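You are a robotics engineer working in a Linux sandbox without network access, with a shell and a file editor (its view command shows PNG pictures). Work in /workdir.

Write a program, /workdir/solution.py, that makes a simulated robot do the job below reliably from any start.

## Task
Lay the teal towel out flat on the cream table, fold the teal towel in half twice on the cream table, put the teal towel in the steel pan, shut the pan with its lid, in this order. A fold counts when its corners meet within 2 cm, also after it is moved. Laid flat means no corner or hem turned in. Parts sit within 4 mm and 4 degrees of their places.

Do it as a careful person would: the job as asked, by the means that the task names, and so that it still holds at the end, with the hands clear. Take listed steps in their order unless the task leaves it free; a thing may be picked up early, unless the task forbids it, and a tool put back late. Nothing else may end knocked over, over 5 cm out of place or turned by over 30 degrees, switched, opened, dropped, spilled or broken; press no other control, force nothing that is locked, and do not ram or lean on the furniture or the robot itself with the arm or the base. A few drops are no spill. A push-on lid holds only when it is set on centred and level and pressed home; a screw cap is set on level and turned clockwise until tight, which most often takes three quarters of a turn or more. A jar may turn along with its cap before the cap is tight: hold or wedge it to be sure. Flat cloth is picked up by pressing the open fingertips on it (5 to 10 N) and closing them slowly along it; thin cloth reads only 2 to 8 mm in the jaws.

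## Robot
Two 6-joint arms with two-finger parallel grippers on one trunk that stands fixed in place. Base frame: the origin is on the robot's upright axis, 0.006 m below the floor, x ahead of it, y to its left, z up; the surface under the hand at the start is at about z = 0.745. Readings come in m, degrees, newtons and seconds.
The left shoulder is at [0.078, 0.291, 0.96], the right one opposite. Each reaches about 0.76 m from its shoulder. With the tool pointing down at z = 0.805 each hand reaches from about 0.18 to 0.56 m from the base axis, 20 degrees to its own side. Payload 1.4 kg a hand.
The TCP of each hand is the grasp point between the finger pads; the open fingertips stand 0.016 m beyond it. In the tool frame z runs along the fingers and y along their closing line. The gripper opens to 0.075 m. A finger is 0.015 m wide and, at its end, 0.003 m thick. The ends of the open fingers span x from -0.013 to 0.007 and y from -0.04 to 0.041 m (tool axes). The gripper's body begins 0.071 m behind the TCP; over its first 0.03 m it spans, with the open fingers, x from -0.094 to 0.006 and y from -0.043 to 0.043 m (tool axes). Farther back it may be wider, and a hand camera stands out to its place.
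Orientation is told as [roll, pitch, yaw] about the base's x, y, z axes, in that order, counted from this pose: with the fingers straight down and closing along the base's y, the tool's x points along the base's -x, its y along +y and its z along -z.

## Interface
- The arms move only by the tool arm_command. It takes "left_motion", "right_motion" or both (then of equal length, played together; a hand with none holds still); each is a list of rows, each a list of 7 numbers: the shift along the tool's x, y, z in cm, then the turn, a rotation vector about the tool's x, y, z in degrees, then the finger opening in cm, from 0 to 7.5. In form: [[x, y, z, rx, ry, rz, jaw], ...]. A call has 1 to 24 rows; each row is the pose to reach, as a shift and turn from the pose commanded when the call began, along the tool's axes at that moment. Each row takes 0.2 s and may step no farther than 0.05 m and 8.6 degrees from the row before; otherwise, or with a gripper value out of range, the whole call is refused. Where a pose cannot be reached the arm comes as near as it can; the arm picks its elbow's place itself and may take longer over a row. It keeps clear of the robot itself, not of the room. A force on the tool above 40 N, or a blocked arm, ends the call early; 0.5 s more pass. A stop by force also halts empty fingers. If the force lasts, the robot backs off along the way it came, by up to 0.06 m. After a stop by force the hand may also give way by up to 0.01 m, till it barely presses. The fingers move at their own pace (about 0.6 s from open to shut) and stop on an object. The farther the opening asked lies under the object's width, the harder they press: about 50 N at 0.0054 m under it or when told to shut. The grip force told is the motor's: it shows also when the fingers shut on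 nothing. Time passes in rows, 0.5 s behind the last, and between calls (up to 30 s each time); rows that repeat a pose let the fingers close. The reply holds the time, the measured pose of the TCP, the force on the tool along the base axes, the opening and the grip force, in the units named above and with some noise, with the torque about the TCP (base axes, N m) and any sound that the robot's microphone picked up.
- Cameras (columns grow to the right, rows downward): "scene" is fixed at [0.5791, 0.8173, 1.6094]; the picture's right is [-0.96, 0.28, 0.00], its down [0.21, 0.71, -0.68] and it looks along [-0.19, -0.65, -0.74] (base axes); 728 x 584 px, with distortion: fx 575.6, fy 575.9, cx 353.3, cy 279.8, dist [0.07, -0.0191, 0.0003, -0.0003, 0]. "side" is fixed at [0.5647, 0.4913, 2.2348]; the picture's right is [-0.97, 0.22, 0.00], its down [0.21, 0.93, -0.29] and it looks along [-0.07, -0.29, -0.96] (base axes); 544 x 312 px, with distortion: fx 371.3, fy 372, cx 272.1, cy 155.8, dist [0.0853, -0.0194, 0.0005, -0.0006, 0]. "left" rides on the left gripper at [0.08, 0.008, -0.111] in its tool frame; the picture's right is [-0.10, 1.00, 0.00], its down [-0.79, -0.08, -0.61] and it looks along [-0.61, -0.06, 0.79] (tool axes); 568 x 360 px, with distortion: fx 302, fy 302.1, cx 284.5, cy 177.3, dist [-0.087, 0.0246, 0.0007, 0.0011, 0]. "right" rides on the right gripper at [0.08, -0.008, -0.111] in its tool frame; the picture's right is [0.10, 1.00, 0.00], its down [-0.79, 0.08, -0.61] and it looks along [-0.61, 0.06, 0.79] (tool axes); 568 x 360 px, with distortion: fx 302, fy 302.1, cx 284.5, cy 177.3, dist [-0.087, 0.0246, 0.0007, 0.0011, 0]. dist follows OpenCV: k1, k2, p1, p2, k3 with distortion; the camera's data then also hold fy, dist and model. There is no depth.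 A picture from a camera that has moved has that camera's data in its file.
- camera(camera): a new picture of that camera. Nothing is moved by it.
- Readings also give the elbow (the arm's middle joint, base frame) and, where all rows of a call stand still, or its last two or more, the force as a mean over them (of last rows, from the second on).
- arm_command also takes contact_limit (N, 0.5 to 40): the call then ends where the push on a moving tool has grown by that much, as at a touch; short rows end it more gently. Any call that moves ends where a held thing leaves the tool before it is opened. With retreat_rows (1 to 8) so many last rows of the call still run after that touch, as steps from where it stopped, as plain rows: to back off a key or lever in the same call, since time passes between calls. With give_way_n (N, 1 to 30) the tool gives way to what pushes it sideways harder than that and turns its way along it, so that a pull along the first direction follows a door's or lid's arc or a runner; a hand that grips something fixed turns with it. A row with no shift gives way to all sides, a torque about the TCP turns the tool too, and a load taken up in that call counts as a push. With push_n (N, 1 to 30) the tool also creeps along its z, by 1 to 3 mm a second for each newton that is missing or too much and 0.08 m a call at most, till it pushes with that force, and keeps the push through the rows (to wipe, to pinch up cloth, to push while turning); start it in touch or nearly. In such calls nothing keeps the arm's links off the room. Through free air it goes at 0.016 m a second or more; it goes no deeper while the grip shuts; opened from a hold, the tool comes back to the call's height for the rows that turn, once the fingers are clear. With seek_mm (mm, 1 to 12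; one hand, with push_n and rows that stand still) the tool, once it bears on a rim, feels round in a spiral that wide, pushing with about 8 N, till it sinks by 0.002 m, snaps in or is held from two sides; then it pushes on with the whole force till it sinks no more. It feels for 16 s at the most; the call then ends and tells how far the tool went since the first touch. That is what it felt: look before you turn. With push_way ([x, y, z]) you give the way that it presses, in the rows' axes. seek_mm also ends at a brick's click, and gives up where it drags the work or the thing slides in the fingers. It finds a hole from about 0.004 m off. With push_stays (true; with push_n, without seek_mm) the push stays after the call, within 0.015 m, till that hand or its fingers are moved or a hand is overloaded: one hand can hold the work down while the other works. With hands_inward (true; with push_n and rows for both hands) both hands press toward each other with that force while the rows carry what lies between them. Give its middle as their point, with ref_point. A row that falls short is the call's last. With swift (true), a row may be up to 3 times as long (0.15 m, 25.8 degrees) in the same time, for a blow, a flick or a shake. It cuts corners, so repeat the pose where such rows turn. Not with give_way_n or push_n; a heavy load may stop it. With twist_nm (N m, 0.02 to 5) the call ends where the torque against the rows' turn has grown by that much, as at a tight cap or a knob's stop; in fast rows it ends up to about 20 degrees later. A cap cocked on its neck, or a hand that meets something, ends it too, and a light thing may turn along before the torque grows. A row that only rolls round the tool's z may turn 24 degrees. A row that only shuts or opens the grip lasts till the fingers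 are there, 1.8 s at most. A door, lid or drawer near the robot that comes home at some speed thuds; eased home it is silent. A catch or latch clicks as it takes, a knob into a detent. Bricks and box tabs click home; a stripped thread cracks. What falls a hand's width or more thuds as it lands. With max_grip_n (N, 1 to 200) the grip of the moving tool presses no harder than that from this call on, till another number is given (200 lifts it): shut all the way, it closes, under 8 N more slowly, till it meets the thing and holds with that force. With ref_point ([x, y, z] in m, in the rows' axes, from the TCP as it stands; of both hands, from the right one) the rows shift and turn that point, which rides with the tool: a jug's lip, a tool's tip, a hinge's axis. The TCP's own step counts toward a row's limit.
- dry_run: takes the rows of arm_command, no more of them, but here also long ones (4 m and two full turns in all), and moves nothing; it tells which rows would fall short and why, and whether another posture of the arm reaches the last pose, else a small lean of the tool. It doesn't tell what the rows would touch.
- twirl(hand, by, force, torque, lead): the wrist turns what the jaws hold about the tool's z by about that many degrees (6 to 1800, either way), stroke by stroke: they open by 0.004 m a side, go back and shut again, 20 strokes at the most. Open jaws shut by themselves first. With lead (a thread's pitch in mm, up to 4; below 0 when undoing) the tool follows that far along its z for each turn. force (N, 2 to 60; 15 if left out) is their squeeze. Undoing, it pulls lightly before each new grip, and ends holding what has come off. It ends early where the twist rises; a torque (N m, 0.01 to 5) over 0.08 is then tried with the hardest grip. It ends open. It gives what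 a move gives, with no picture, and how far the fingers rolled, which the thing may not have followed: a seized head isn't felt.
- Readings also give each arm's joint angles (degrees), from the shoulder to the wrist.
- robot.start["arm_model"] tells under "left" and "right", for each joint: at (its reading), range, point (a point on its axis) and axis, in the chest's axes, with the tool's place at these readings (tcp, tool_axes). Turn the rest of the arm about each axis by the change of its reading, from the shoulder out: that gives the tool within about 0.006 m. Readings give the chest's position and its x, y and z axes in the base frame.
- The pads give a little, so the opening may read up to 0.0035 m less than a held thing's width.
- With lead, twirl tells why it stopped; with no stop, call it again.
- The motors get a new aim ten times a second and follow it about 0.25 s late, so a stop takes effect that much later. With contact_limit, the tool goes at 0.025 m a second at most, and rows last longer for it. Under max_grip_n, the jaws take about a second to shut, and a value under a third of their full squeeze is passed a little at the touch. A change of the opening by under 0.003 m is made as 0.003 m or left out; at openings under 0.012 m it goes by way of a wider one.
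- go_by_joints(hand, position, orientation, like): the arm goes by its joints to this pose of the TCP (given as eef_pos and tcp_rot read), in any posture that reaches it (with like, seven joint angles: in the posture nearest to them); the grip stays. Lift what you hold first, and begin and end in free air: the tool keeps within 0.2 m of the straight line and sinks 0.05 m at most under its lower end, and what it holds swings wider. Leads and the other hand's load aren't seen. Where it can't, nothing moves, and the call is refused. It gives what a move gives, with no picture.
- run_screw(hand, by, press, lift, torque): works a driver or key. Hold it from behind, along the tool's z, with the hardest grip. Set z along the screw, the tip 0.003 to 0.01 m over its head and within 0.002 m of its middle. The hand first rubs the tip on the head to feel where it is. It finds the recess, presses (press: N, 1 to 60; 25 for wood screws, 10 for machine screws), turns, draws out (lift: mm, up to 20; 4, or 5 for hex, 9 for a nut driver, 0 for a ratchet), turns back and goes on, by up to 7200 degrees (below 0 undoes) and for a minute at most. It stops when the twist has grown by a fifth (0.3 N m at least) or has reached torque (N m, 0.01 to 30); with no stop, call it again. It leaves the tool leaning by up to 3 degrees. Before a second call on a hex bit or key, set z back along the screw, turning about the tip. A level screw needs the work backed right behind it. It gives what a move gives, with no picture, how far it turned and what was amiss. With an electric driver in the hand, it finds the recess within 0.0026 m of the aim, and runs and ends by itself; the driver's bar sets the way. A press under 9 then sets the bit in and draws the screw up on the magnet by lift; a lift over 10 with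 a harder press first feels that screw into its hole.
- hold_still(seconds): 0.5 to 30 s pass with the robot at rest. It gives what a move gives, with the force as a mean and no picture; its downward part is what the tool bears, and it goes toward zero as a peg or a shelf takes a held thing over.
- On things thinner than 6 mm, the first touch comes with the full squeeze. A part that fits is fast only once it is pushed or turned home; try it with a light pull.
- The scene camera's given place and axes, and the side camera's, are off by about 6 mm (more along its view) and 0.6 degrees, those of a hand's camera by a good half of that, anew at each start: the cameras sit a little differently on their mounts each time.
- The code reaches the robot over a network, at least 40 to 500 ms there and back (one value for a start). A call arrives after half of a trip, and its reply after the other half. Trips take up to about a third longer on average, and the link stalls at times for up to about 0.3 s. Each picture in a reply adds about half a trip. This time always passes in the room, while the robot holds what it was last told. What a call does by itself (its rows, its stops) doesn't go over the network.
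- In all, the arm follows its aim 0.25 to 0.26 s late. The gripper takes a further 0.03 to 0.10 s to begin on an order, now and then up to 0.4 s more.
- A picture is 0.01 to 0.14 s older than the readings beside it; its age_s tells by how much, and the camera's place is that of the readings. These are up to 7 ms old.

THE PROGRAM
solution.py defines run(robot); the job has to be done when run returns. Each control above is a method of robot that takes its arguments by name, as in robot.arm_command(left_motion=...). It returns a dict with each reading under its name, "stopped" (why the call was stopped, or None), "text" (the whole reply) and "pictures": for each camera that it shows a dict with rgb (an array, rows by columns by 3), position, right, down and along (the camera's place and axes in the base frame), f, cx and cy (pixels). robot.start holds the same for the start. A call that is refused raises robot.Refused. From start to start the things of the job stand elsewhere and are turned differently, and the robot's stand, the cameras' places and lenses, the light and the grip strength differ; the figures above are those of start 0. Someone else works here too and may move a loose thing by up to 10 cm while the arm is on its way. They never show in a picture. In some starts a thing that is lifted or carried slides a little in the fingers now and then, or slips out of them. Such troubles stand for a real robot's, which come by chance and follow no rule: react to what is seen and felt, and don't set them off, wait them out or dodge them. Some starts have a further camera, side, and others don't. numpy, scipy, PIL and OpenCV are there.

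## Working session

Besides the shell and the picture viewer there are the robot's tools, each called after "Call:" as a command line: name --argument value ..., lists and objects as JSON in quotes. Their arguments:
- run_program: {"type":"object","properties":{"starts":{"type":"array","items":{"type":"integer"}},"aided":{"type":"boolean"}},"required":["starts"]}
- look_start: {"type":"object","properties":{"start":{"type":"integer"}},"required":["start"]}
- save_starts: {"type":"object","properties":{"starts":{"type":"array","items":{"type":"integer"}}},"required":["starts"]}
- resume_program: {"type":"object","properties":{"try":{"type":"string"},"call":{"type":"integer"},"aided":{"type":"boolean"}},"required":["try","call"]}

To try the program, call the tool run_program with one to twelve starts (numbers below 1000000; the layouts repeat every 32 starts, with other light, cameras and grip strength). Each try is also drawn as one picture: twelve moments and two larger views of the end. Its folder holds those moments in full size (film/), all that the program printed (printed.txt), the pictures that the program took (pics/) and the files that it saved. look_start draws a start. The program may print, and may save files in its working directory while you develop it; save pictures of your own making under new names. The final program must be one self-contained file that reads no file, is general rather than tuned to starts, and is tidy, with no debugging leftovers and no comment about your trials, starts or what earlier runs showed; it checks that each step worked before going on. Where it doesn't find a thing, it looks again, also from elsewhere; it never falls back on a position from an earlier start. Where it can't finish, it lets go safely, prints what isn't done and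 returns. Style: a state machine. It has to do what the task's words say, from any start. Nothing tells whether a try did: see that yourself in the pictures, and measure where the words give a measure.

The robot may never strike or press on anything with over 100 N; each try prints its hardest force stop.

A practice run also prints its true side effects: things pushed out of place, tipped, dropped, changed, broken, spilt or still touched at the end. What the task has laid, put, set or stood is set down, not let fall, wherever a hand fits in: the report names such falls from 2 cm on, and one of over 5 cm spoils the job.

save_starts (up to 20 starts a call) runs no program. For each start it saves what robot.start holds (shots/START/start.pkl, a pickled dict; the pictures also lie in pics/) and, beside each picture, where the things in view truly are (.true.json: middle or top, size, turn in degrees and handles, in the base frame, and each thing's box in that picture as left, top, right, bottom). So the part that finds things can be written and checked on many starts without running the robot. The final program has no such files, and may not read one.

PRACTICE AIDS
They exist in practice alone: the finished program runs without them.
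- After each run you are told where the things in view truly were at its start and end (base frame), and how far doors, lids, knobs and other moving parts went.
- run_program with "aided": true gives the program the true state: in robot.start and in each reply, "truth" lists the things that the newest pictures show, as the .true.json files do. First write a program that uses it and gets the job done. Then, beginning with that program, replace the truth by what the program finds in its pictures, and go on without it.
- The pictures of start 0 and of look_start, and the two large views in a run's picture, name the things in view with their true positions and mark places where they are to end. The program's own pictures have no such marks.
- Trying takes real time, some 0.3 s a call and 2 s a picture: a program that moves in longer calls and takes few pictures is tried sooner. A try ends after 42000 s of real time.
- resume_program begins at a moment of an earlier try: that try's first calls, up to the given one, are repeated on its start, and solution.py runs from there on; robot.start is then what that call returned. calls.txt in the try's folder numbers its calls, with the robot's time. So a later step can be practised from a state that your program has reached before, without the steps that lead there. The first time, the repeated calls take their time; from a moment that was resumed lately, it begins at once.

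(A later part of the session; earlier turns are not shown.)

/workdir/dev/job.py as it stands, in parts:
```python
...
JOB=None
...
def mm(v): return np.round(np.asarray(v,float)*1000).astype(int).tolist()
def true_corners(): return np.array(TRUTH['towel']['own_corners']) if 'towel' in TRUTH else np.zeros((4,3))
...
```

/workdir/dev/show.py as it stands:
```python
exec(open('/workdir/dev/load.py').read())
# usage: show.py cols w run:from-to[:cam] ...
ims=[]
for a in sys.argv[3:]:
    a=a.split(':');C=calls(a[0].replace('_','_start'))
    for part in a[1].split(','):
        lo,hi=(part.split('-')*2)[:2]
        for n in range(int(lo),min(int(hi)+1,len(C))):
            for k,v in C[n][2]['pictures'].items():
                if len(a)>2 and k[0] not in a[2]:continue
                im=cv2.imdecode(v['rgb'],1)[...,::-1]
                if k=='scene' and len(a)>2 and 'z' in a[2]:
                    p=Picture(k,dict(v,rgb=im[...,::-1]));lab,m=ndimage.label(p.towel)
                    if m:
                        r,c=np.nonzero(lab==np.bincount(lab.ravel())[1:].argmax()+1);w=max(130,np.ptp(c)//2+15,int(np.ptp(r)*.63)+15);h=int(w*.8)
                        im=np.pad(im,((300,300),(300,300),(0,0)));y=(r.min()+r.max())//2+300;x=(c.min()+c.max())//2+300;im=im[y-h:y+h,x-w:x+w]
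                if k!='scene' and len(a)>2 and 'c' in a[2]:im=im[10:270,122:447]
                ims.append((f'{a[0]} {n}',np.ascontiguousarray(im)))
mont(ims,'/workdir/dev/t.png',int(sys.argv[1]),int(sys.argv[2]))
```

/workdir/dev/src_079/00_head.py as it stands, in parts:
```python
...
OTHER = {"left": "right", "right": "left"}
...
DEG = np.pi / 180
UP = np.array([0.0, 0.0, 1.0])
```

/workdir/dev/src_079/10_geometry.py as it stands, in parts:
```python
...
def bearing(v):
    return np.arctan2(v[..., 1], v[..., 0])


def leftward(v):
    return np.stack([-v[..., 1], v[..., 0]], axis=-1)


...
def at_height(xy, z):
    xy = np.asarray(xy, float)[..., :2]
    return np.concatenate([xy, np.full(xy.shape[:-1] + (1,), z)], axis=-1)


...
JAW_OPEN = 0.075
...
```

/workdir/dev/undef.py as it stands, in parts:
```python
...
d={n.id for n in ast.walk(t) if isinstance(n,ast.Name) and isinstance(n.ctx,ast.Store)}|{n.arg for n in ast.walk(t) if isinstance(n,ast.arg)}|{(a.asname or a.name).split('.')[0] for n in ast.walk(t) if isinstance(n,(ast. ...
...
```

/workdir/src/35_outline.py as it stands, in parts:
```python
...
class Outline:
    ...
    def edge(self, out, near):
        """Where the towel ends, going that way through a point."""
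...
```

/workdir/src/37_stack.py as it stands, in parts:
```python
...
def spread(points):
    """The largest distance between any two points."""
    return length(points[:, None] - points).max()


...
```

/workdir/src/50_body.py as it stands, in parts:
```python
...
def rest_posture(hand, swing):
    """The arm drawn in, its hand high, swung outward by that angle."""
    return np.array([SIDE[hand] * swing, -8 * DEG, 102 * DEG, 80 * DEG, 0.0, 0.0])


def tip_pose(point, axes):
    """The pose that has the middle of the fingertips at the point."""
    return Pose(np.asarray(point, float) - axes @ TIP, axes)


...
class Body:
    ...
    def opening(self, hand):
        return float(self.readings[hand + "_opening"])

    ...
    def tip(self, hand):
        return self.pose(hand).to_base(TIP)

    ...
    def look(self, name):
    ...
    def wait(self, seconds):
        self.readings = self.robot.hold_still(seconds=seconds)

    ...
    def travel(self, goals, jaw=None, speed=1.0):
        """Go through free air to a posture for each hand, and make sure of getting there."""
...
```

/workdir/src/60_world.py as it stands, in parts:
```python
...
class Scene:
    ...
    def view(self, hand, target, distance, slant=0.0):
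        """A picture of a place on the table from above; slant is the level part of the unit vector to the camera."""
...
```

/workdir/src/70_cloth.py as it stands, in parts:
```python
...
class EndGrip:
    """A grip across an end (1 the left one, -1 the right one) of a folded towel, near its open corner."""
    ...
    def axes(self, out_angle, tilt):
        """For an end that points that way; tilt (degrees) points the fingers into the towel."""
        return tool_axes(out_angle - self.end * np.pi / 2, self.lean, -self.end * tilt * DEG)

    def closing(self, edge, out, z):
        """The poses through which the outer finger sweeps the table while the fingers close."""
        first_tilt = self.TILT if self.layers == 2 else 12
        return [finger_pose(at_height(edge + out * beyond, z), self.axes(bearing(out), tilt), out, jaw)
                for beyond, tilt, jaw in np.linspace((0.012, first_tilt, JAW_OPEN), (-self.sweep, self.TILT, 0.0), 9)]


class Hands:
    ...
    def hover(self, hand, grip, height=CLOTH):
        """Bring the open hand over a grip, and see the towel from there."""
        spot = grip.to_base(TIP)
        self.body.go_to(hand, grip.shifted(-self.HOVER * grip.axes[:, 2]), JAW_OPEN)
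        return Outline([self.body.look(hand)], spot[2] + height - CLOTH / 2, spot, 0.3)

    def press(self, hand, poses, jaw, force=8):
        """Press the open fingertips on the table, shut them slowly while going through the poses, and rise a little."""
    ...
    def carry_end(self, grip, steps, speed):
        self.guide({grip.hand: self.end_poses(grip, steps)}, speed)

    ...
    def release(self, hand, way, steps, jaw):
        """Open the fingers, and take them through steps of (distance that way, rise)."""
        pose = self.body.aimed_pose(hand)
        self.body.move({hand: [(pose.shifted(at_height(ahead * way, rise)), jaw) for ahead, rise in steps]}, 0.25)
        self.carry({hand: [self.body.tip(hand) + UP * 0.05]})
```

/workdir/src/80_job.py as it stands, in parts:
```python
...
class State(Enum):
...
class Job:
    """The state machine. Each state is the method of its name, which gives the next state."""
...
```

```bash
cd /workdir; cat src/50_body.py; cat dev/x_lib.py dev/x1.py dev/q.sh dev/harness.py | head -260
```

```text
# ---------------------------------------------------------------- moving the arms

class StepFailed(Exception):
    """A step didn't work; the state machine looks again and retries."""


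# The joints after the swing, for an arm that is drawn in and looks ahead.
WATCHING = np.array([-35, 115, 62, 0, 0]) * DEG


def tool_axes(yaw, lean=0.0, tilt=0.0):
    """Fingers down and closing across the heading yaw; lean points them ahead, tilt to the left."""
    return turn(UP * yaw) @ turn([tilt, 0.0, 0.0]) @ turn([0.0, -lean, 0.0]) @ TOOL_DOWN


def rest_posture(hand, swing):
    """The arm drawn in, its hand high, swung outward by that angle."""
    return np.array([SIDE[hand] * swing, -8 * DEG, 102 * DEG, 80 * DEG, 0.0, 0.0])


def tip_pose(point, axes):
    """The pose that has the middle of the fingertips at the point."""
    return Pose(np.asarray(point, float) - axes @ TIP, axes)


def arms_gap(postures):
    return ball_gap(*(arm_balls(hand, postures[hand]) for hand in HANDS))


class Body:
    """The robot's controls, in true poses: the calibration is applied both ways."""

    ROW_SHIFT, ROW_TURN, ROWS_A_CALL = 0.047, 8.2 * DEG, 24
    LAG_SHIFT, LAG_TURN = 0.004, 0.6 * DEG
    EMPTY = 0.0012

    def __init__(self, robot):
        self.robot = robot
        self.readings = robot.start
        self.aim = {hand: self.read_pose(hand) for hand in HANDS}
        self.jaw = {hand: min(self.opening(hand), JAW_OPEN) for hand in HANDS}
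        self.rest_joints = {hand: list(robot.start[hand + "_joint angles"]) for hand in HANDS}
        self.lenses = {name: Picture(name, robot.start["pictures"][name]) for name in HANDS + ("scene",)}
        self.calibration = Calibration({hand: self.aim[hand].inverse() @ self.lenses[hand].told for hand in HANDS})

    def read_pose(self, hand):
        spin = Rotation.from_euler("xyz", self.readings[hand + "_tcp_rot"], degrees=True).as_matrix()
        return Pose(np.array(self.readings[hand + "_eef_pos"], float), spin @ TOOL_DOWN)

    def opening(self, hand):
        return float(self.readings[hand + "_opening"])

    def holds(self, hand):
        return self.jaw[hand] < self.EMPTY < self.opening(hand)

    def pose(self, hand):
        return self.calibration.true_pose(hand, posture_for(hand, self.read_pose(hand)))

    def tip(self, hand):
        return self.pose(hand).to_base(TIP)

    def yaw(self, hand):
        """The yaw that the hand would have if it were stood upright."""
        axes = self.aimed_pose(hand).axes
        lean = np.cross(axes[:, 2], -UP)
        return bearing(-turn(unit(lean) * np.arccos(np.clip(-axes[2, 2], -1, 1))) @ axes[:, 0])

    def posture(self, hand):
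        return posture_for(hand, self.pose(hand))

    def aimed_pose(self, hand):
        return self.calibration.true_pose(hand, posture_for(hand, self.aim[hand]))

    def aimed_posture(self, hand):
        return posture_for(hand, self.aimed_pose(hand))

    def reaches(self, hand, pose, margin=3 * DEG):
        """Within the joints' ranges and clear of the robot's trunk and of the arm's own links."""
        posture = self.calibration.read_posture(hand, pose)
        if slack(posture) < margin:
            return False
        balls = arm_balls(hand, posture + self.calibration.joint_errors[hand])
        own, upper = balls[:len(HAND_BALLS)], balls[len(HAND_BALLS):len(HAND_BALLS) + 6]
        return min(box_gap(own[:, :3], own[:, 3], DECK), box_gap(balls[:, :3], balls[:, 3], MAST),
                   ball_gap(own, upper)) > 0.012

    def has_room(self, hand, pose):
        """Clear of the other arm, unless that one is free to make way."""
        other = OTHER[hand]
        return not self.holds(other) or arms_gap({hand: posture_for(hand, pose), other: self.aimed_posture(other)}) > 0.02

    def reaching_pose(self, hand, point, axes):
        """The fingertips at the point, the hand tipped away from its shoulder no more than it needs to get there."""
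        hinge = unit(np.cross(point - SHOULDER[hand], UP))
        for angle in sorted(np.arange(-39, 106, 3) * DEG, key=abs):
            pose = tip_pose(point, turn(angle * hinge) @ axes)
            if self.reaches(hand, pose):
                return pose
        raise StepFailed("a place is out of reach")

    def as_read(self, hand, pose):
        """What to ask of the robot for a true pose."""
        posture = self.calibration.read_posture(hand, pose)
        if slack(np.r_[posture[:5], 0.0]) < 0:
            with suppress(StepFailed):
                posture = self.calibration.read_posture(hand, self.reaching_pose(hand, pose.to_base(TIP), pose.axes))
        return forward(hand, np.clip(posture, POSTURE_LOW, POSTURE_HIGH))[0]

    def look(self, name):
        picture = Picture(name, self.robot.camera(camera=name)["pictures"][name])
        if name in HANDS:
            picture.posture = posture_for(name, picture.told @ self.calibration.mounts[name].inverse())
        picture.camera = self.calibration.camera(picture)
        for hand in HANDS:
            if hand != name:
                picture.hide_balls(arm_balls(hand, self.posture(hand)))
            picture.hide_fingers(self.pose(hand), self.opening(hand))
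        for box in (DECK, MAST):
            picture.hide_hull(box_corners(box, 12))
        return picture

    def move(self, paths, speed=1.0, **options):
        """As play, for paths that end in free air, where the readings show what the aim truly is."""
        done = self.play(paths, speed, **options)
        for hand in paths:
            read, aim = self.read_pose(hand), self.aim[hand]
            shift, twist = aim.p - read.p, turn_vector(read.axes.T @ aim.axes)
            self.aim[hand] = Pose(read.p + unit(shift) * min(length(shift), self.LAG_SHIFT),
                                  read.axes @ turn(unit(twist) * min(length(twist), self.LAG_TURN)))
        return done

    def play(self, paths, speed=1.0, **options):
        """Go through lists of (pose, jaw) for each hand; None keeps either. False if stopped on the way."""
        rows = {hand: [(self.aim[hand], self.jaw[hand])] for hand in paths}
        for leg in zip(*paths.values()):
            ends, count = {}, 1
            for hand, (pose, jaw) in zip(paths, leg):
                start, start_jaw = rows[hand][-1]
                end = start if pose is None else self.as_read(hand, pose)
                ends[hand] = (start, end, start_jaw, start_jaw if jaw is None else jaw)
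                count = max(count, int(np.ceil(length(end.p - start.p) / (self.ROW_SHIFT * speed))),
                            int(np.ceil(length(turn_vector(start.axes.T @ end.axes)) / (self.ROW_TURN * speed ** 0.5))))
            for hand, (start, end, start_jaw, end_jaw) in ends.items():
                rows[hand] += [(start.towards(end, share), start_jaw + share * (end_jaw - start_jaw))
                               for share in np.arange(1, count + 1) / count]
        total = len(next(iter(rows.values())))
        return all(self.send({hand: rows[hand][first:first + self.ROWS_A_CALL] for hand in rows}, options)
                   for first in range(1, total, self.ROWS_A_CALL))

    def send(self, rows, options):
        motions = {}
        for hand in rows:
            back = self.aim[hand].inverse()
            motions[hand + "_motion"] = [
                np.r_[100 * (back @ pose).p, turn_vector((back @ pose).axes) / DEG, np.clip(100 * jaw, 0, 7.5)].tolist()
                for pose, jaw in rows[hand]]
        try:
            self.readings = self.robot.arm_command(**motions, **options)
        except self.robot.Refused as refusal:
            raise StepFailed(f"a move was refused: {refusal}") from refusal
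        stopped = self.readings["stopped"] or "out of reach" in self.readings["text"]
        for hand in rows:
            if stopped:
                self.take_up_aim(hand, [(self.aim[hand], self.jaw[hand])] + rows[hand])
            else:
                self.aim[hand], self.jaw[hand] = rows[hand][-1]
        return not stopped

    def take_up_aim(self, hand, rows):
        """After a stop the aim lies on the rows' line, as far along as the tool got."""
        read = self.read_pose(hand)
        passed = [(a.towards(b, share), jaw) for (a, _), (b, jaw) in zip(rows, rows[1:]) for share in np.linspace(0, 1, 21)]
        pose, self.jaw[hand] = min(
            passed, key=lambda row: length(row[0].p - read.p) + 0.05 * np.linalg.norm(row[0].axes - read.axes))
        self.aim[hand] = read if "measured" in self.readings["text"] or length(pose.p - read.p) > 0.008 else pose

    def sink(self, hand, pose, jaw, heights=(0.03, 0.018, 0.008, 0.0), **options):
        """Come down to a pose step by step, each step making up for what the last one missed sideways."""
        offset = np.zeros(3)
        for index, height in enumerate(heights):
            if not self.play({hand: [(pose.shifted(offset + UP * height), jaw)]}, 0.25 if index else 0.7, **options):
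                raise StepFailed("a hand was held up on its way down")
            offset = np.clip(offset + 0.8 * at_height(pose.p - self.pose(hand).p, 0.0), -0.012, 0.012)

    def wait(self, seconds):
        self.readings = self.robot.hold_still(seconds=seconds)

    def route(self, goals):
        """Postures on the way to these, joint by joint; None if the robot would be in its own way."""
        now = {hand: self.aimed_posture(hand) for hand in HANDS}
        count = max(1, int(np.ceil(max(np.abs(goals[hand] - now[hand]).max() for hand in goals) / (14 * DEG))))
        steps = [{hand: now[hand] + share * (goals[hand] - now[hand]) for hand in goals}
                 for share in np.arange(1, count + 1) / count]
        return steps if all(arms_gap({**now, **step}) > min(0.01, arms_gap(now) - 0.002) for step in steps) else None

    def travel(self, goals, jaw=None, speed=1.0):
        """Go through free air to a posture for each hand, and make sure of getting there."""
        steps = self.route(goals)
        if steps is None:
            for hand in itertools.filterfalse(self.holds, HANDS):
                self.follow(self.route({hand: rest_posture(hand, 10 * DEG)}) or [], None, speed)
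            steps = self.route(goals)
        if steps is None or not self.follow(steps, jaw, speed):
            raise StepFailed("an arm was held up on its way")
        for _ in range(3):
            astray = [hand for hand in goals if length(self.pose(hand).p - forward(hand, goals[hand])[0].p) > 0.012]
            if not astray:
                return
            self.follow([{hand: goals[hand] for hand in astray}], jaw, speed)
        raise StepFailed("a hand didn't reach its place")

    def go_to(self, hand, pose, jaw=None):
        self.travel({hand: posture_for(hand, self.reaching_pose(hand, pose.to_base(TIP), pose.axes))}, jaw)

    def draw_in(self, hand):
        """Bring an empty hand to rest, if need be by the robot's own way."""
        posture = rest_posture(hand, 15 * DEG)
        try:
            self.travel({hand: posture}, JAW_OPEN)
        except StepFailed:
            pose = forward(hand, posture)[0]
            with suppress(self.robot.Refused):
                self.readings = self.robot.go_by_joints(
                    hand=hand, position=pose.p.tolist(), like=self.rest_joints[hand],
                    orientation=Rotation.from_matrix(pose.axes @ TOOL_DOWN).as_euler("xyz", degrees=True).tolist())
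                self.aim[hand] = self.read_pose(hand)

    def follow(self, steps, jaw, speed):
        paths = {}
        for hand in steps[0] if steps else ():
            floor = min(self.aimed_pose(hand).p[2], forward(hand, steps[-1][hand])[0].p[2])
            poses = [forward(hand, step[hand])[0] for step in steps]
            paths[hand] = [(pose.shifted(UP * max(0.0, floor - pose.p[2])), jaw) for pose in poses]
        return not paths or self.move(paths, speed)
MAX_T=9000;STOP_AT=('recover','fetch_lid','inspect')
def begin(self):
    global b,H,z,out,inw,org,e
    b,H,z,e=self.body,self.hands,self.scene.table_z,self.end;out=e*self.shape.along;inw=-self.shape.across;org=self.shape.corners[1,e]
    b.travel({'left':rest_posture('left',30*DEG)});b.look('scene');self.order=np.argsort(true_corners()[:,2])
def tr(tag,look=None):
    if look: b.look(look)
    c=(true_corners()-UP*z)[JOB.order];p=b.pose('right');f=p.to_base(TIP)-p.axes[:,1]*np.sign(p.axes[2,1])*b.opening('right')/2-UP*z
    g=lambda v:'%d,%d,%d'%tuple(mm([(v[:2]-org)@inw,-(v[:2]-org)@out,v[2]]))
    print(f"~{ROBOT.n} {tag} o{b.opening('right')*1000:.1f} F {g(f)} |",' '.join(g(v) for v in c),'G',mm(length(c[:,None,:2]-c[:,:2]).max()))
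def FP(lat,inside,h,tilt,jaw,lean=0,phi=0):
    u=heading(bearing(out)+e*phi*DEG);ax=EndGrip('right',e,4,lean*DEG).axes(bearing(u),tilt)
    return finger_pose(at_height(org+inw*lat-out*inside,z+h),ax,u,jaw),jaw
def touch(row,force):
    p,jaw=row;push={'push_n':force,'push_way':(-p.axes[2]).tolist(),'max_grip_n':40}
    assert H.fits('right',p,jaw),posture_for('right',p)/DEG
    b.go_to('right',p.shifted(UP*.12),jaw);b.go_to('right',p.shifted(UP*.04),jaw);b.sink('right',p,jaw,(.025,.016,.008,0.));b.play({'right':[(None,jaw)]*4},**push);return push,b.aimed_pose('right').p-p.p
def slide(rows,push,off,speed=.2): b.play({'right':[(p.shifted(off),j) for p,j in rows]},speed,**push)
def _stow(self):
    begin(self);tr('start');T=55;J=.075;P=35
    push,off=touch(FP(.175,.012,0,T,J,0,P),4);tr('touch','right')
    for lat,s in ((.14,.028),(.12,.036),(.095,.04),(.07,.04),(.05,.04),(.035,.04)): slide([FP(lat,s,0,T,J,0,P)],push,off,.1);tr('in','right')
    H.ease_off('right',b.pose('right').p[2]+.008,J);tr('eased')
    b.move({'right':[FP(.025,.036,.008+.01*s,T,J*(1-s),0,P) for s in np.arange(1,9)/8]},max_grip_n=40);tr('shut','right')
    b.move({'right':[FP(.025,.036,.06,T,0,0,P)]},.3);tr('up','right')
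    b.move({'right':[FP(.025,.036,.028,T,0,0,P)]+[FP(.025,.036,.008+.02*s,T,J*(1-s),0,P) for s in (.66,.33,0)]+[FP(.025,-.02,.008,T,J,0,P),FP(.025,-.02,.1,T,J,0,P)]},.3);tr('off','right')
    return State.INSPECT
Job.stow=_stow
#!/bin/bash
# print the trace lines of the newest run; montage of its right-hand pictures
cd /workdir; d=$(ls -dt runs/*_start* | head -1); grep "^~\|STOP\|FAILED\|Error\|^real" $d/log.txt | cut -c1-200; r=$(basename $d | sed 's/start//'); [ -n "$1" ] && python3 dev/show.py ${2:-6} ${3:-266} $r:1-400:$1


# ======== development harness (not part of the final program)
import pickle as _pk, sys as _sys, time as _time, traceback as _tb
np.set_printoptions(precision=3, suppress=True, linewidth=220)
TRUTH = {}
class Logged:
    def __init__(s, robot):
        s.r = robot; s.start = robot.start; s.Refused = robot.Refused; s.n = 0; s.t = 0
        s.f = open('calls.pkl', 'wb'); s.keep('start', {}, robot.start)
    def keep(s, name, kw, r):
        for x in r.get('truth') or []: TRUTH[x['name'].split()[-1]] = x
        s.t = r.get('t', s.t)
        c = dict(r); c['pictures'] = {k: dict(v, rgb=cv2.imencode('.png', v['rgb'])[1]) for k, v in r.get('pictures', {}).items()}
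        _pk.dump((name, kw, c), s.f); s.f.flush()
        if r.get('stopped') and 'as was asked' not in r['stopped'] and not ('push_n' in kw and 'left the tool' in r['stopped']): print('   STOP', s.n, r['stopped'].split(';')[0][11:100])
        for k in r:
            if any(w in k for w in ('sound', 'short', 'heard', 'note')): print('   NOTE', s.n, k, r[k])
    def __getattr__(s, name):
        def call(**kw):
            s.n += 1; r = getattr(s.r, name)(**kw); s.keep(name, kw, r); return r
        return call
def logged(fn):
    def go(robot):
        global ROBOT
        out = _sys.stdout; _sys.stdout = open('log.txt', 'w', buffering=1); t0 = _time.time()
        try:
            ROBOT = Logged(robot); fn(ROBOT)
        except Exception:
            _tb.print_exc(file=_sys.stdout); out.write(_tb.format_exc()[-300:])
        finally:
            print('real', round(_time.time() - t0), 'cpu', round(_time.process_time())); _sys.stdout = out
    return go
```

```bash
cd /workdir; cat src/60_world.py; cat dev/job.py; cat dev/snap.sh dev/build.sh
```

```text
# ---------------------------------------------------------------- what is known of the table

class Scene:
    """The table, the lid and the pan, and the looks that keep their places up to date."""

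    SURE, LIKELY = 0.7, 0.5

    def __init__(self, body):
        self.body = body
        self.table_z = 0.74
        self.places = {}
        self.table = None

    def clear_view(self, points):
        """Draw the arms in so that the scene camera sees these points."""
        camera = self.body.lenses["scene"].told.p
        goals = {}
        for hand in HANDS:
            def cost(swing):
                balls = arm_balls(hand, rest_posture(hand, swing))
                gaps = segment_distance(balls[:, None, :3], points[None], camera) - balls[:, 3:]
                return np.mean(gaps.min(axis=0) < 0.02) + 0.03 * abs(swing - 15 * DEG)

            goals[hand] = rest_posture(hand, min(np.arange(-30, 121, 15) * DEG, key=cost))
        self.body.travel(goals, JAW_OPEN)

    def sighting(self, hand, target, axes, distance):
        """The pose from which the hand's camera has the target between the open fingertips."""
        lens = self.body.calibration.mount(hand).p
        return Pose(target - axes @ (lens + distance * unit(np.array([0.008, 0, FINGERTIP]) - lens)), axes)

    def viewpoints(self, hand, target, distances):
        """Postures in free air from which a hand sees the target."""
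        slants = np.array([-24, -12, 0, 12, 24]) * DEG
        poses = (self.sighting(hand, target, turn([aside, -ahead, 0]) @ tool_axes(yaw * DEG), distance)
                 for yaw, ahead, aside, distance in itertools.product(range(-140, 141, 20), slants, slants, distances))
        return [posture_for(hand, pose) for pose in poses
                if pose.p[2] > self.table_z + 0.13 and pose.p[0] < 0.62 and self.body.reaches(hand, pose, 7 * DEG)]

    def view(self, hand, target, distance, slant=0.0):
        """A picture of a place on the table from above; slant is the level part of the unit vector to the camera."""
        body, target = self.body, at_height(target, self.table_z)
        options = [q for q in self.viewpoints(hand, target, (distance, 1.25 * distance)) if body.has_room(hand, forward(hand, q)[0])]
        now = {name: body.posture(name) for name in HANDS}

        def cost(posture):
            sight = (forward(hand, posture)[0] @ body.calibration.mount(hand)).p - target
            return (length(unit(sight)[:2] - slant) + length(sight) + 0.12 * length(posture - now[hand])
                    + max(0.0, abs(posture[4]) - 20 * DEG) + 2 * (arms_gap({**now, hand: posture}) < 0.05))

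        if options:
            body.travel({hand: min(options, key=cost)}, JAW_OPEN)
        return body.look(hand)

    def low_view(self, hand, target, out):
        """A picture of an edge of the towel from the side out, as flat as there is room for; None if there is none."""
        body, target = self.body, at_height(target, self.table_z)
        for lean, distance in itertools.product((28, 22, 16, 10), (0.225, 0.26)):
            pose = self.sighting(hand, target, tool_axes(bearing(-out), lean * DEG), distance)
            way = [pose.shifted(UP * 0.08), pose]
            if self.gap_to_things(pose, JAW_OPEN) > 0.015 and all(body.reaches(hand, p) and body.has_room(hand, p) for p in way):
                for step in way:
                    body.go_to(hand, step, JAW_OPEN)
                picture = body.look(hand)
                body.go_to(hand, way[0])
                return self.without_walls(picture)
        return None

    def close_view(self, hand, target, slant=0.0):
        return self.without_walls(self.view(hand, target, 0.29, slant))

    def without_walls(self, picture):
        """Mask the walls of the pan, which mirror the towel."""
        before, picture.hidden = picture.hidden, np.zeros_like(picture.hidden)
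        for wall in SOLIDS["pan"]:
            picture.hide_hull(self.places["pan"].to_base(box_corners(wall + [[-0.003], [0.003]])))
        picture.towel[picture.hidden > 0] = 0
        picture.hidden |= before
        return picture

    def gap_to_things(self, pose, jaw, names=("lid", "pan")):
        """How far a hand at this pose is from the lid and from the pan."""
        balls = np.vstack([HAND_BALLS[:2] + [0, side * jaw / 2, 0, -0.004] for side in (1, -1)] + [HAND_BALLS[2:]])
        return min(box_gap(self.places[name].from_base(pose.to_base(balls[:, :3])), balls[:, 3], box)
                   for name in names for box in SOLIDS[name])

    def floor(self, spot):
        """The height of what a towel lies on there."""
        return self.table_z + SOLIDS["lid"][0, 1, 2] * (outside(self.places["lid"], OUTER_HALF, spot) < 0)

    def tour(self, hand, targets):
        """Pictures of each target from postures as unlike as can be."""
        chosen = []
        away = rest_posture(OTHER[hand], 70 * DEG)
        for target, count in targets:
            options = [q for q in self.viewpoints(hand, target, (0.36, 0.46, 0.6))
                       if arms_gap({hand: q, OTHER[hand]: away}) > 0.04]
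            for _ in range(count if options else 0):
                chosen.append(max(options, key=lambda q: min([length((q - c) * [1, 1, 1, 1, 1.5, 1]) for c in chosen] + [2])
                                  - 3 * length(forward(hand, q)[0].p - target)))
        pictures = []
        while chosen:
            chosen.sort(key=lambda q: -np.abs(q - self.body.posture(hand)).max())
            self.body.travel({hand: chosen.pop(), OTHER[hand]: away}, JAW_OPEN)
            pictures.append(self.body.look(hand))
        return pictures

    def search(self):
        """Find the lid and the pan roughly, anywhere on the table."""
        area = at_height(plan_grid((0.42, 0), 0, 0.6, 0.1)[:, 3:10].reshape(-1, 2), self.table_z)
        self.clear_view(area)
        found = {}
        pictures = [self.body.look("scene")]
        for swing in (-35, 0, 35, 70, None):
            for picture, name in itertools.product(pictures, FRAMES):
                score, place = search_frame(picture, name, self.table_z,
                                            avoid=found["lid"][1] if name == "pan" and "lid" in found else None)
                if score > found.get(name, (0.45,))[0]:
                    found[name] = (score, place)
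            if swing is None or len(found) == 2 and min(score for score, _ in found.values()) > 0.55:
                break
            self.body.travel({hand: rest_posture(hand, swing * DEG) for hand in HANDS})
            pictures = [self.body.look(hand) for hand in HANDS]
        if len(found) < 2:
            raise StepFailed("the lid or the pan wasn't found")
        self.places = {name: place for name, (_, place) in found.items()}

    def calibrate(self):
        """Look at the lid and the pan with every camera, and fit one true frame to it all."""
        self.search()
        pictures = [self.body.look("scene")]
        for hand in HANDS:
            near, far = sorted((place.p for place in self.places.values()), key=lambda p: length(p - SHOULDER[hand]))
            pictures += self.tour(hand, [(far, 3), (near, 4)])
        self.fit_to(pictures)
        self.table = find_table(pictures, self.places)

    def camera_fixes(self, name, pictures, known, doubt):
        """Place a thing by the first of the known cameras that sees it well, and then all cameras by the thing."""
        showing = [p for p in pictures if p.name == "scene" or length(p.project(self.places[name].p) - p.middle) < 150]
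        for picture in showing:
            if picture.name in known and self.locate(name, [picture]):
                break
        return [fix_camera(p, name, self.places[name], doubt if p.name in known else 8) for p in showing]

    def fit_to(self, pictures):
        """First by the lid, which is hard to mistake, then by both things."""
        fixes, misfits = [], []
        for names, doubt in ((["lid"], 8), (FRAMES, 4), (FRAMES, 1.5)):
            known = {fix.picture.name for fix in fixes} | {"scene"}
            fixes = [fix for name in names for fix in self.camera_fixes(name, pictures, known, doubt) if fix]
            if fixes:
                self.places, misfits = self.body.calibration.fit(fixes, self.places, pictures)
                self.table_z = self.places["lid"].p[2]
        agreeing = Counter(fix.picture.name for fix, misfit in zip(fixes, misfits) if misfit < 5)
        if min(agreeing[hand] for hand in HANDS) < 2:
            raise StepFailed("the cameras don't agree")

    def nearer_hand(self, point):
        return min(HANDS, key=lambda hand: length((point[:2] - SHOULDER[hand][:2])))

    def locate(self, name, pictures):
        """Bring a thing's place up to date; False if the pictures don't show it near its last place."""
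        known = self.places[name]
        place, share = refine_place(pictures, name, known)
        if share < self.SURE or length(place.p - known.p) > 0.01:
            other = next(self.places[key] for key in FRAMES if key != name)
            for picture in pictures:
                _, rough = search_frame(picture, name, self.table_z, known.p, 0.36, avoid=other)
                if rough is not None:
                    anew, agreeing = refine_place(pictures, name, rough, (9, 5, 3))
                    if agreeing > share + 0.1:
                        place, share = anew, agreeing
        if share > self.LIKELY:
            self.places[name] = place
        return share > self.LIKELY

    def has_moved(self, name):
        """Whether the scene camera shows a thing at another place than its last."""
        known = self.places[name]
        self.locate(name, [self.body.look("scene")])
        if length(self.places[name].p - known.p) < 0.015 and abs(wrap(self.places[name].yaw - known.yaw, np.pi)) < 4 * DEG:
            self.places[name] = known
        return self.places[name] is not known

    def find(self, name):
        """Look at a thing from close by and, if it isn't there, search for it."""
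        for distance in (0.4, 0.55, 0.45):
            centre = self.places[name].p
            if self.locate(name, [self.view(self.nearer_hand(centre), centre, distance)]):
                return self.places[name]
            if distance > 0.5:
                self.search()
        raise StepFailed(f"the {name} wasn't found")

    def survey(self, pictures, height, centre, beside):
        """The towel's outline, with further looks at the parts that these pictures don't show."""
        for _ in range(4):
            outline = Outline(pictures, self.table_z + height, centre, 0.65, True, beside)
            if len(outline.cut_off) < 12:
                break
            spot = outline.cut_off[length(outline.cut_off - outline.cells.mean(axis=0)).argmax()]
            pictures = pictures + [self.view(self.nearer_hand(spot), spot, 0.38)]
        return outline

    def overview(self, centre):
        """A picture of the table with the arms out of the way; things that were moved are found anew."""
        around = plan_grid(centre, 0, 0.28, 0.07).reshape(-1, 2)
        rims = [border(place.p, place.yaw, OUTER_HALF)[::5] for place in self.places.values()]
        self.clear_view(at_height(np.vstack([around] + rims), self.table_z))
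        picture = self.body.look("scene")
        for name in FRAMES:
            if not self.locate(name, [picture]):
                centre = self.places[name].p
                self.locate(name, [self.view(self.nearer_hand(centre), centre, 0.45)])
        for wall in SOLIDS["pan"]:
            picture.hide_hull(self.places["pan"].to_base(box_corners(wall)))
        return picture

# ======== job harness
import io as _io
JOB=None
def dbg(*a): print('    ',ROBOT.n,*[np.round(x,4).tolist() if isinstance(x,(np.ndarray,float)) else x for x in a])
def mm(v): return np.round(np.asarray(v,float)*1000).astype(int).tolist()
def true_corners(): return np.array(TRUTH['towel']['own_corners']) if 'towel' in TRUTH else np.zeros((4,3))
def truth_line():
    if 'towel' not in TRUTH: return ''
    c=true_corners()-UP*JOB.scene.table_z;d=length(c[:,None,:2]-c[None,:,:2])
    if d.max()<.08: JOB.z4=c[:,2];k=np.argsort(c[:,2]);return f"GAP {d.max()*1000:.0f} {mm(c[k]-np.r_[c[:,:2].mean(0),0])} at {mm(c[:,:2].mean(0))}"
    if max(d[1,2],d[0,3])<.06: return f"gaps {mm((c[1]-c[2])*np.sign(c[1,2]-c[2,2]))} {mm((c[0]-c[3])*np.sign(c[0,2]-c[3,2]))} at {mm(c[[1,0]])}"
    return f"open {TRUTH['towel']['lies_open']} {mm(c)}"
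def err(name,place):
    if name not in TRUTH: return f"{name} {mm(place.p)} {place.yaw/DEG:.1f}"
    T=TRUTH[name];c=np.array(T.get('centre') or T['top']);h={'lid':.02,'pan':.03,'table':0}[name]
    return f"{name} err {mm(place.to_base([0,0,h])-c)} {wrap(place.yaw/DEG-T['yaw']-90*(name=='table'),180):.1f}"
def dbg_lid(tag,place,share,guess): dbg(tag,err('lid',place),f"tilt {np.arccos(min(1,place.axes[2,2]))/DEG:.1f}/{TRUTH.get('lid',{}).get('tilt')} share {share:.2f} z {mm(place.p[2]-JOB.scene.table_z)} guess",err('lid',guess))
def dbg_shape(s): dbg('shape',mm(s.centre),f'yaw {s.yaw/DEG:.0f} area {s.outline.area:.3f}','size',mm(s.size),'w',mm(s.widths),'l',mm(s.lengths),'ang',[round(a/DEG) for a in s.angles.values()],'rag',mm(s.raggedness),'|',truth_line())
def dbg_end(tag,angle):
    if 'towel' not in TRUTH: return dbg(tag,JOB.body.opening('right'))
    ROBOT.camera(camera='right');c=true_corners()-UP*JOB.scene.table_z
    if tag=='up': JOB.order=np.argsort(JOB.z4)
    c=c[getattr(JOB,'order',np.arange(4))];w=heading(angle);d=c[:,:2]-c[:,:2].mean(0)
    dbg(tag,f"o{JOB.body.opening('right')*1000:.1f} GAP {length(d[:,None]-d).max()*1000:.0f}",mm(np.c_[d@leftward(w),-d@w,c[:,2]]))
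def dbg_final():
    if 'lid' in TRUTH: L,P=TRUTH['lid'],TRUTH['pan'];dbg('LID',mm(np.array(L['centre'])-P['centre']),wrap(L['yaw']-P['yaw'],180),'tilt',L['tilt'],truth_line())
class _P(_pk.Pickler):
    def persistent_id(s,o):
        if o is ROBOT: return 'ROBOT'
        if isinstance(o,type) and globals().get(o.__name__) is o and o.__module__==Job.__module__: return o.__name__
class _U(_pk.Unpickler):
    def persistent_load(s,k): return globals()[k]
def snapshot(job):
    import zlib
    for p in job.body.lenses.values(): p.rgb=p.hidden=None
    f=_io.BytesIO();o=job.shape and job.shape.outline
    if o: keep=o.grid,o.mask;o.grid=o.mask=None
    _P(f).dump(job)
    if o: o.grid,o.mask=keep
    with open('snaps.pkl','ab') as g: _pk.dump((ROBOT.n,zlib.compress(f.getvalue())),g)
def _wrap(name):
    fn=getattr(Job,name)
    def go(self):
        if name in globals().get('STOP_AT',()) or ROBOT.t>globals().get('MAX_T',1500): print(ROBOT.n,'stop at',name);snapshot(self);return State.DONE
        snapshot(self);print(ROBOT.n,f't{ROBOT.t:.0f}',name.upper(),[round(self.body.opening(h)*1000,1) for h in HANDS if self.body.jaw[h]<.002] or '')
        try: nxt=fn(self)
        except StepFailed as e:
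            print('   FAILED at',ROBOT.n,' < '.join(f'{f.name}:{f.lineno}' for f in _tb.extract_tb(e.__traceback__)[:0:-1]));raise
        if 'after' in globals(): nxt=after(self,name,nxt)
        if name=='calibrate': dbg(*[err(n,p) for n,p in self.scene.places.items()],err('table',self.scene.table))
        if name=='clear_site': dbg('site',mm(self.site.p[:2]),round(self.site.yaw/DEG),'lid gap',mm(outside(self.site,TOWEL_HALF,border(self.scene.places['lid'].p,self.scene.places['lid'].yaw,OUTER_HALF)).min()))
        if name in('grab','take_tail','take_flap','take_hem') and 'towel' in TRUTH:
            ROBOT.camera(camera='scene');dbg('held',*[(h[0],int(length(true_corners()-self.body.tip(h)).argmin()),mm(length(true_corners()-self.body.tip(h)).min())) for h in HANDS if self.body.holds(h)])
        return nxt
    setattr(Job,name,go)
_loc=Scene.locate
def _locate(self,name,pictures):
    old=self.places[name];ok=_loc(self,name,pictures);share=refine_place(pictures,name,self.places[name],(2,))[1];moved=length(old.p-self.places[name].p)
    if self.table is None: return ok
    if not ok or share<.7 or moved>.008 or pictures[0].name!='scene': dbg('locate',pictures[0].name,ok,f'{share:.2f} moved',mm(moved),err(name,self.places[name]))
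    return ok
Scene.locate=_locate
@logged
def run(robot):
    global JOB
    for s in State:
        if hasattr(Job,s.name.lower()): _wrap(s.name.lower())
    if 'SNAP' in globals():
        import zlib
        JOB=_U(_io.BytesIO(zlib.decompress(SNAP))).load();JOB.body.wait(.5)
        if 'tweak' in globals(): tweak(JOB)
    else: JOB=Job(robot)
    JOB.run()

def dbg_rel(tag,v,seat):
    if 'lid' not in TRUTH: return dbg(tag,v)
    ROBOT.camera(camera='right');L,P=TRUTH['lid'],TRUTH['pan'];d=np.array(L['centre'])-P['centre']
    dbg(tag,v,f"{mm(d@seat.axes)} {wrap(L['yaw']-P['yaw'],180):.0f} t{L['tilt']}")

def dbg_held(hand,out):
    if 'towel' not in TRUTH: return dbg('held2',JOB.body.opening(hand))
    c=true_corners()-JOB.body.tip(hand);ax=JOB.body.pose(hand).axes;k=np.argsort(length(c))
    if length(c[k[2]])>.1: k=k[:2];JOB.pair=k[np.argsort(-c[k]@ax[:,2])]
    dbg('held2',f"o{JOB.body.opening(hand)*1000:.1f}",mm(-c[JOB.pair]@ax))


def dbg_pair(corner,out,side,a,low):
    t=''
    if 'towel' in TRUTH:
        c=true_corners();c=c[np.argsort(length(c[:,:2]-corner))[:2]];c=c[np.argsort(c[:,2])][:,:2]-corner;t=mm(np.c_[c@side,c@out])
    dbg('pair',mm(a),low if low is None else mm(low),t)
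def dbg_stack(v,shape,end,notch,low,crease):
    t=''
    if 'towel' in TRUTH:
        c=true_corners();c=c[np.argsort(c[:,2])][:,:2];d=c-c[:2].mean(0);t=f"true {mm(spread(c))} {mm(np.c_[d@shape.across,end*d@shape.along])}"
    dbg('stack',f"{mm(v)}n{mm(notch)}l{'-' if low is None else mm(low)}c{mm(crease)}",t)
#!/bin/bash
# snap.sh RUN CALL : embed the job's state at that call
python3 - "$@" <<'P' > /workdir/dev/snap.py
import sys,pickle
f=open('/workdir/runs/%s/snaps.pkl'%sys.argv[1].replace('_','_start'),'rb');got=None
while True:
    try:n,b=pickle.load(f)
    except EOFError:break
    if n==int(sys.argv[2]):got=b
assert got
print('SNAP=',repr(got))
P
#!/bin/bash
cd /workdir; cat src/*.py > solution.py
if [ -n "$1" ]; then cat dev/harness.py "$@" >> solution.py; fi
python3 -m py_compile solution.py && echo built
python3 /workdir/dev/undef.py
```

```bash
cd /workdir; grep -n "^2[0-9][0-9] \|^ *2[34][0-9] " runs/082_start8/log.txt | cut -c1-230 | head -20; cat dev/ed.py; grep -n "POSTURE_LOW\|POSTURE_HIGH" -A1 src/10_geometry.py | head; grep -n "^SOLIDS" -B6 -A10 src/30_rigid.py; cat src/32_table.py | sed -n 30,62p
```

```text
41:231 t405 INSPECT 
42:     233 locate scene True 0.69 moved 0 lid err [4, 0, -1] -0.5
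43:     235 shape [401, 193] yaw -3 area 0.034 size [151, 235] w [135, 142] l [224, 228] ang [114, 120, 99, 107] rag 9 | GAP 15 [[-2, 3, 4], [3, 2, 9], [-1, -10, 14], [-2, 5, 26]] at [466, 86]
44:235 t412 CHECK_FOLD 
45:     244 stack 17n2l9c11 true 15 [[-3, 0], [3, 0], [-1, 13], [-3, -2]]
46:244 t427 STOW 
47:     247 locate right True 0.94 moved 5 pan err [-1, -4, -1] 0.3
48:     247 stow 12.0 30.0 30 1
52:259 t449 RECOVER 
53:265 t461 INSPECT 
56:269 t466 CHECK_FOLD 
58:274 t476 STOW 
64:289 t499 RECOVER 
65:295 t512 INSPECT 
68:299 t517 CHECK_FOLD 
import glob
def F(k): return glob.glob(f'/workdir/src/{k}_*.py')[0] if isinstance(k,int) or k=='00' else '/workdir/'+k
def sub(f,a,b,n=1):
    f=F(f);s=open(f).read();assert a in s,(f,a);open(f,'w').write(s.replace(a,b,n))
def put(f,head,new):
    """replace the def/class that starts with head by new"""
    f=F(f);L=open(f).read().split('\n');k=[i for i,l in enumerate(L) if l.lstrip().startswith(head)];assert len(k)==1,(head,k);i=k[0];ind=len(L[i])-len(L[i].lstrip());j=i+1
    while j<len(L) and (not L[j].strip() or len(L[j])-len(L[j].lstrip())>ind): j+=1
    while not L[j-1].strip(): j-=1
    open(f,'w').write('\n'.join(L[:i]+new.strip('\n').split('\n')+L[j:]) if new else '\n'.join(L[:i-1]+L[j:]))
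def add(f,new): open(F(f),'a').write(new)
120:POSTURE_LOW = np.array([-140, -60, 33, -88, -80, -118]) * DEG
121:POSTURE_HIGH = np.array([140, 110, 168, 88, 80, 118]) * DEG
122-# Balls (x, y, z, radius) that fill the hand, in the tool's axes.
--
176:    return min(np.min(posture - POSTURE_LOW), np.min(POSTURE_HIGH - posture))
177-
19-
20-FRAMES = {"lid": Frame((0.107, 0.142), 0.0025, True), "pan": Frame((0.1103, 0.1453), 0.060, False)}
21-PAN_FLOOR = Frame((0.109, 0.144), 0.003, False)
22-OUTER_HALF = np.array([0.115, 0.150])
23-TABLE_HALF = np.array([0.35, 0.64])
24-# Boxes that fill the things: the lid's glass and knob, and the pan's four walls.
25:SOLIDS = {"lid": np.array([[[-0.115, -0.150, 0], [0.115, 0.150, 0.01]], [[-0.014, -0.014, 0], [0.014, 0.014, 0.04]]]),
26-          "pan": np.array([[[0.110, -0.148, 0], [0.113, 0.148, 0.06]], [[-0.113, -0.148, 0], [-0.110, 0.148, 0.06]],
27-                           [[-0.113, 0.145, 0], [0.113, 0.148, 0.06]], [[-0.113, -0.148, 0], [0.113, -0.145, 0.06]]])}
28-
29-
30-def plan_grid(centre, angle, reach, cell):
31-    """A turned square of places on the table."""
32-    steps = np.arange(-reach, reach, cell)
33-    u = heading(angle)
34-    return np.asarray(centre)[:2] + steps[None, :, None] * u + steps[:, None, None] * leftward(u)
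35-
    votes[(votes < 0) & np.all(np.abs(grid) < DECK[1, :2] + 0.03, axis=-1)] = 0
    middle = (places["lid"].p + places["pan"].p) / 2
    behind = (grid - middle[:2]) @ leftward(unit(places["pan"].p - middle)) > 0.1
    cells, weights = grid[votes != 0], (votes * np.where(behind & (votes > 0), 0.02, 1))[votes != 0]
    cell, best = 0.005, (-np.inf, None)
    for angle in bearing(places["lid"].p - middle) + np.arange(-140, -40) * DEG:
        frame = level_pose(middle, z, angle)
        counts, steps, _ = np.histogram2d(*frame.from_base(at_height(cells, z))[:, :2].T,
                                          np.arange(-1.2, 1.2, cell), weights=weights)
        _, top, _, (column, row) = cv2.minMaxLoc(cv2.blur(counts, (2 * TABLE_HALF[::-1] / cell).round().astype(int).tolist()))
        if top > best[0]:
            best = (top, level_pose(frame.to_base([steps[row], steps[column], 0]), z, angle))
    return best[1]


def choose_site(table, pan):
    """Where to spread the towel (x across it, y along it): in easy reach, clear of the pan, with room for the lid."""
    centres = plan_grid((0.45, 0.05), 0, 0.3, 0.01)[:, 24:42].reshape(-1, 2)
    best = (np.inf, None)
    for yaw in np.arange(-40, 41, 5) * DEG:
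        rim = centres[:, None] + np.vstack([border((0, 0), yaw, TOWEL_HALF), border((0, 0), yaw, TOWEL_HALF / 2)[::4]])
        to_pan, to_edge = outside(pan, OUTER_HALF, rim).min(axis=1), -outside(table, TABLE_HALF, rim).max(axis=1)
        to_lid = TABLE_HALF[1] - 2 * OUTER_HALF[0] - table.from_base(at_height(rim, 0))[..., 1].max(axis=1)
        lacks = [(10, 0.03 - to_pan), (1, 0.06 - to_pan), (10, 0.015 - to_edge), (2, 0.04 - to_edge),
                 (4, 0.03 - to_lid), (0.7, 0.08 - to_lid), (5, 0.265 - rim[..., 0].min(axis=1)),
                 (0.3, centres[:, 0] - 0.42), (0.3, np.abs(centres[:, 1] - 0.02))]
        for hand in HANDS:
            hem = centres + SIDE[hand] * TOWEL_HALF[1] * leftward(heading(yaw))
            lacks.append((2, length(hem - SHOULDER[hand][:2]) - 0.43))
        cost = sum(weight * np.maximum(lack, 0) for weight, lack in lacks) + 0.2 * abs(yaw)
        if cost.min() < best[0]:
            best = (cost.min(), level_pose(centres[cost.argmin()], table.p[2], yaw))
    return best[1]
```

```bash
cd /workdir
cat > dev/y_lib.py <<'E'
MAX_T=9000;STOP_AT=('recover','fetch_lid','inspect')
def begin(self,h):
    global b,H,z,out,acr,e,hand,S
    S=self.scene;hand=h;b,H,z,e=self.body,self.hands,self.scene.table_z,self.end;out=-e*self.shape.along;acr=self.shape.across
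    b.travel({OTHER[h]:rest_posture(OTHER[h],30*DEG)});b.look('scene');self.order=np.argsort(true_corners()[:,2])
def tr(tag,look=None,u=None):
    if look: b.look(look)
    u=out if u is None else u;c=(true_corners()-UP*z)[JOB.order];d=c[:,:2]-c[:,:2].mean(0);a=e*leftward(u)
    print(f"~{ROBOT.n} {tag} o{b.opening(hand)*1000:.1f} lat",*mm(d@a),'| long',*mm(-d@u),'| z',*mm(c[:,2]),'| G',mm(spread(d)))
def take(self,g,frac=.5):
    c=self.shape.corners;spot=at_height(frac*c[1,-e]+(1-frac)*c[-1,-e],z)
    o=H.hover(hand,tip_pose(spot,g.axes(bearing(out),0)),.012);edge=o.edge(out,spot[:2])
    H.press(hand,g.closing(edge,out,z),JAW_OPEN,6);return b.tip(hand)[:2]
def path(g,p,u,rows,speed=.4): H.carry_end(g,[(p+u*s,h,bearing(u),t) for s,h,t in rows],speed)
E
cat > dev/y1.py <<'E'
def _stow(self):
    begin(self,'left');tr('start');g=EndGrip(hand,-e,2,0.)
    p=take(self,g);tr('took',hand)
    S.view('right',p-out*.2,.4,-.5*out)
    for k,T in enumerate((28,28,55,55,0,0,28,70,70)):
        path(g,p,out,[(0,.025,28),(-.04,.1,28),(-.13,.2,28),(-.23,.27,T)]);b.wait(.5);tr('hang%d'%T,'right' if k%2==0 else None)
        path(g,p,out,[(-.23,.27,T),(-.228,.215,T),(-.2,.19,T),(-.15,.165,T),(-.09,.125,T),(-.04,.075,T),(0,.028,min(T,45))],.3);tr('  laid','right' if k%2==0 else None)
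    H.release(hand,out,((0,0),(.012,0),(.024,.012),(.03,.06)),.04);tr('off')
    return State.INSPECT
Job.stow=_stow
E
dev/snap.sh 082_8 244; dev/build.sh dev/snap.py dev/job.py dev/y_lib.py dev/y1.py
```

```text
built
undefined set() set() unused set()
```

Call:
resume_program --try "082_start8" --call 244 --aided true

```text
start 8: the program ran to its end; ended at 616 s after 101 calls; force stops 0; side effects: none; picture: runs/085_start8/film.png
truly, at the start (base frame, m): teal towel middle [0.359, 0.004, 0.754], its own corners [[0.449, 0.057, 0.735], [0.354, -0.08, 0.734], [0.424, -0.041, 0.757], [0.253, 0.111, 0.734]], 25% lying open; cream table top [0.524, 0.01, 0.731], turned -84.0 degrees; steel pan top [0.532, -0.296, 0.735], turned 1.0 degrees; steel pan middle [0.532, -0.296, 0.761], turned 1.0 degrees; clear pan lid middle [0.536, 0.352, 0.751], turned 111.0 degrees
truly, at the end (base frame, m): teal towel middle [0.388, 0.171, 0.742], its own corners [[0.41, 0.049, 0.745], [0.454, 0.042, 0.738], [0.461, 0.062, 0.734], [0.429, 0.083, 0.754]], 29% lying open; cream table top [0.524, 0.01, 0.731], turned -84.0 degrees; steel pan top [0.532, -0.296, 0.735], turned 1.0 degrees; steel pan middle [0.532, -0.296, 0.761], turned 1.0 degrees; clear pan lid middle [0.401, 0.514, 0.751], turned 96.0 degrees
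```

```bash
cd /workdir; dev/q.sh lr 5 300
```

```text
~3 start o74.9 lat -2 3 0 -2 | long -3 -2 10 -5 | z 4 9 14 26 | G 15
~14 took o9.8 lat -2 2 0 -1 | long -1 0 11 -10 | z 4 10 14 27 | G 21
~19 hang28 o9.6 lat 3 13 -10 -6 | long -27 -6 6 28 | z 48 51 58 88 | G 55
~22   laid o9.6 lat 12 13 -12 -12 | long -4 6 10 -11 | z 4 11 15 25 | G 30
~24 hang28 o9.6 lat 2 15 -11 -6 | long -29 -11 9 31 | z 59 62 69 100 | G 61
~26   laid o9.6 lat 17 15 -17 -15 | long -5 4 11 -10 | z 4 11 16 25 | G 37
~29 hang55 o9.6 lat 5 14 -15 -5 | long -29 -13 10 32 | z 55 60 72 107 | G 62
~32   laid o9.6 lat 18 16 -21 -14 | long 0 9 8 -17 | z 4 11 16 25 | G 40
~35 hang55 o9.4 lat 2 17 -17 -3 | long -33 -10 10 33 | z 46 48 61 97 | G 66
~37   laid o9.1 lat 17 16 -22 -11 | long 0 11 8 -19 | z 4 11 16 25 | G 40
~41 hang0 o9.1 lat 6 22 -19 -8 | long -38 -10 15 33 | z 36 33 37 69 | G 72
~59   laid o9.1 lat 7 22 -20 -8 | long -38 -10 15 32 | z 34 31 35 68 | G 71
~63 hang0 o9.1 lat 5 22 -20 -7 | long -38 -13 20 31 | z 40 37 42 74 | G 70
~81   laid o9.1 lat 5 22 -20 -7 | long -38 -12 20 30 | z 31 28 32 64 | G 70
~85 hang28 o9.1 lat 0 24 -19 -5 | long -40 -11 23 28 | z 52 51 60 94 | G 69
~88   laid o9.1 lat 25 23 -30 -18 | long -13 9 14 -10 | z 4 7 16 25 | G 61
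~90 hang70 o8.9 lat -2 20 -18 -1 | long -38 -14 19 32 | z 58 57 73 113 | G 70
~92   laid o8.4 lat 22 20 -28 -14 | long -4 15 10 -21 | z 4 10 16 24 | G 52
~96 hang70 o7.9 lat -6 18 -14 2 | long -40 -14 20 34 | z 45 43 59 103 | G 75
~99   laid o7.7 lat 22 16 -28 -11 | long -5 17 11 -23 | z 4 8 15 24 | G 53
~101 off o39.6 lat 22 16 -28 -11 | long -4 16 11 -24 | z 4 8 15 24 | G 53
real 755 cpu 2
```

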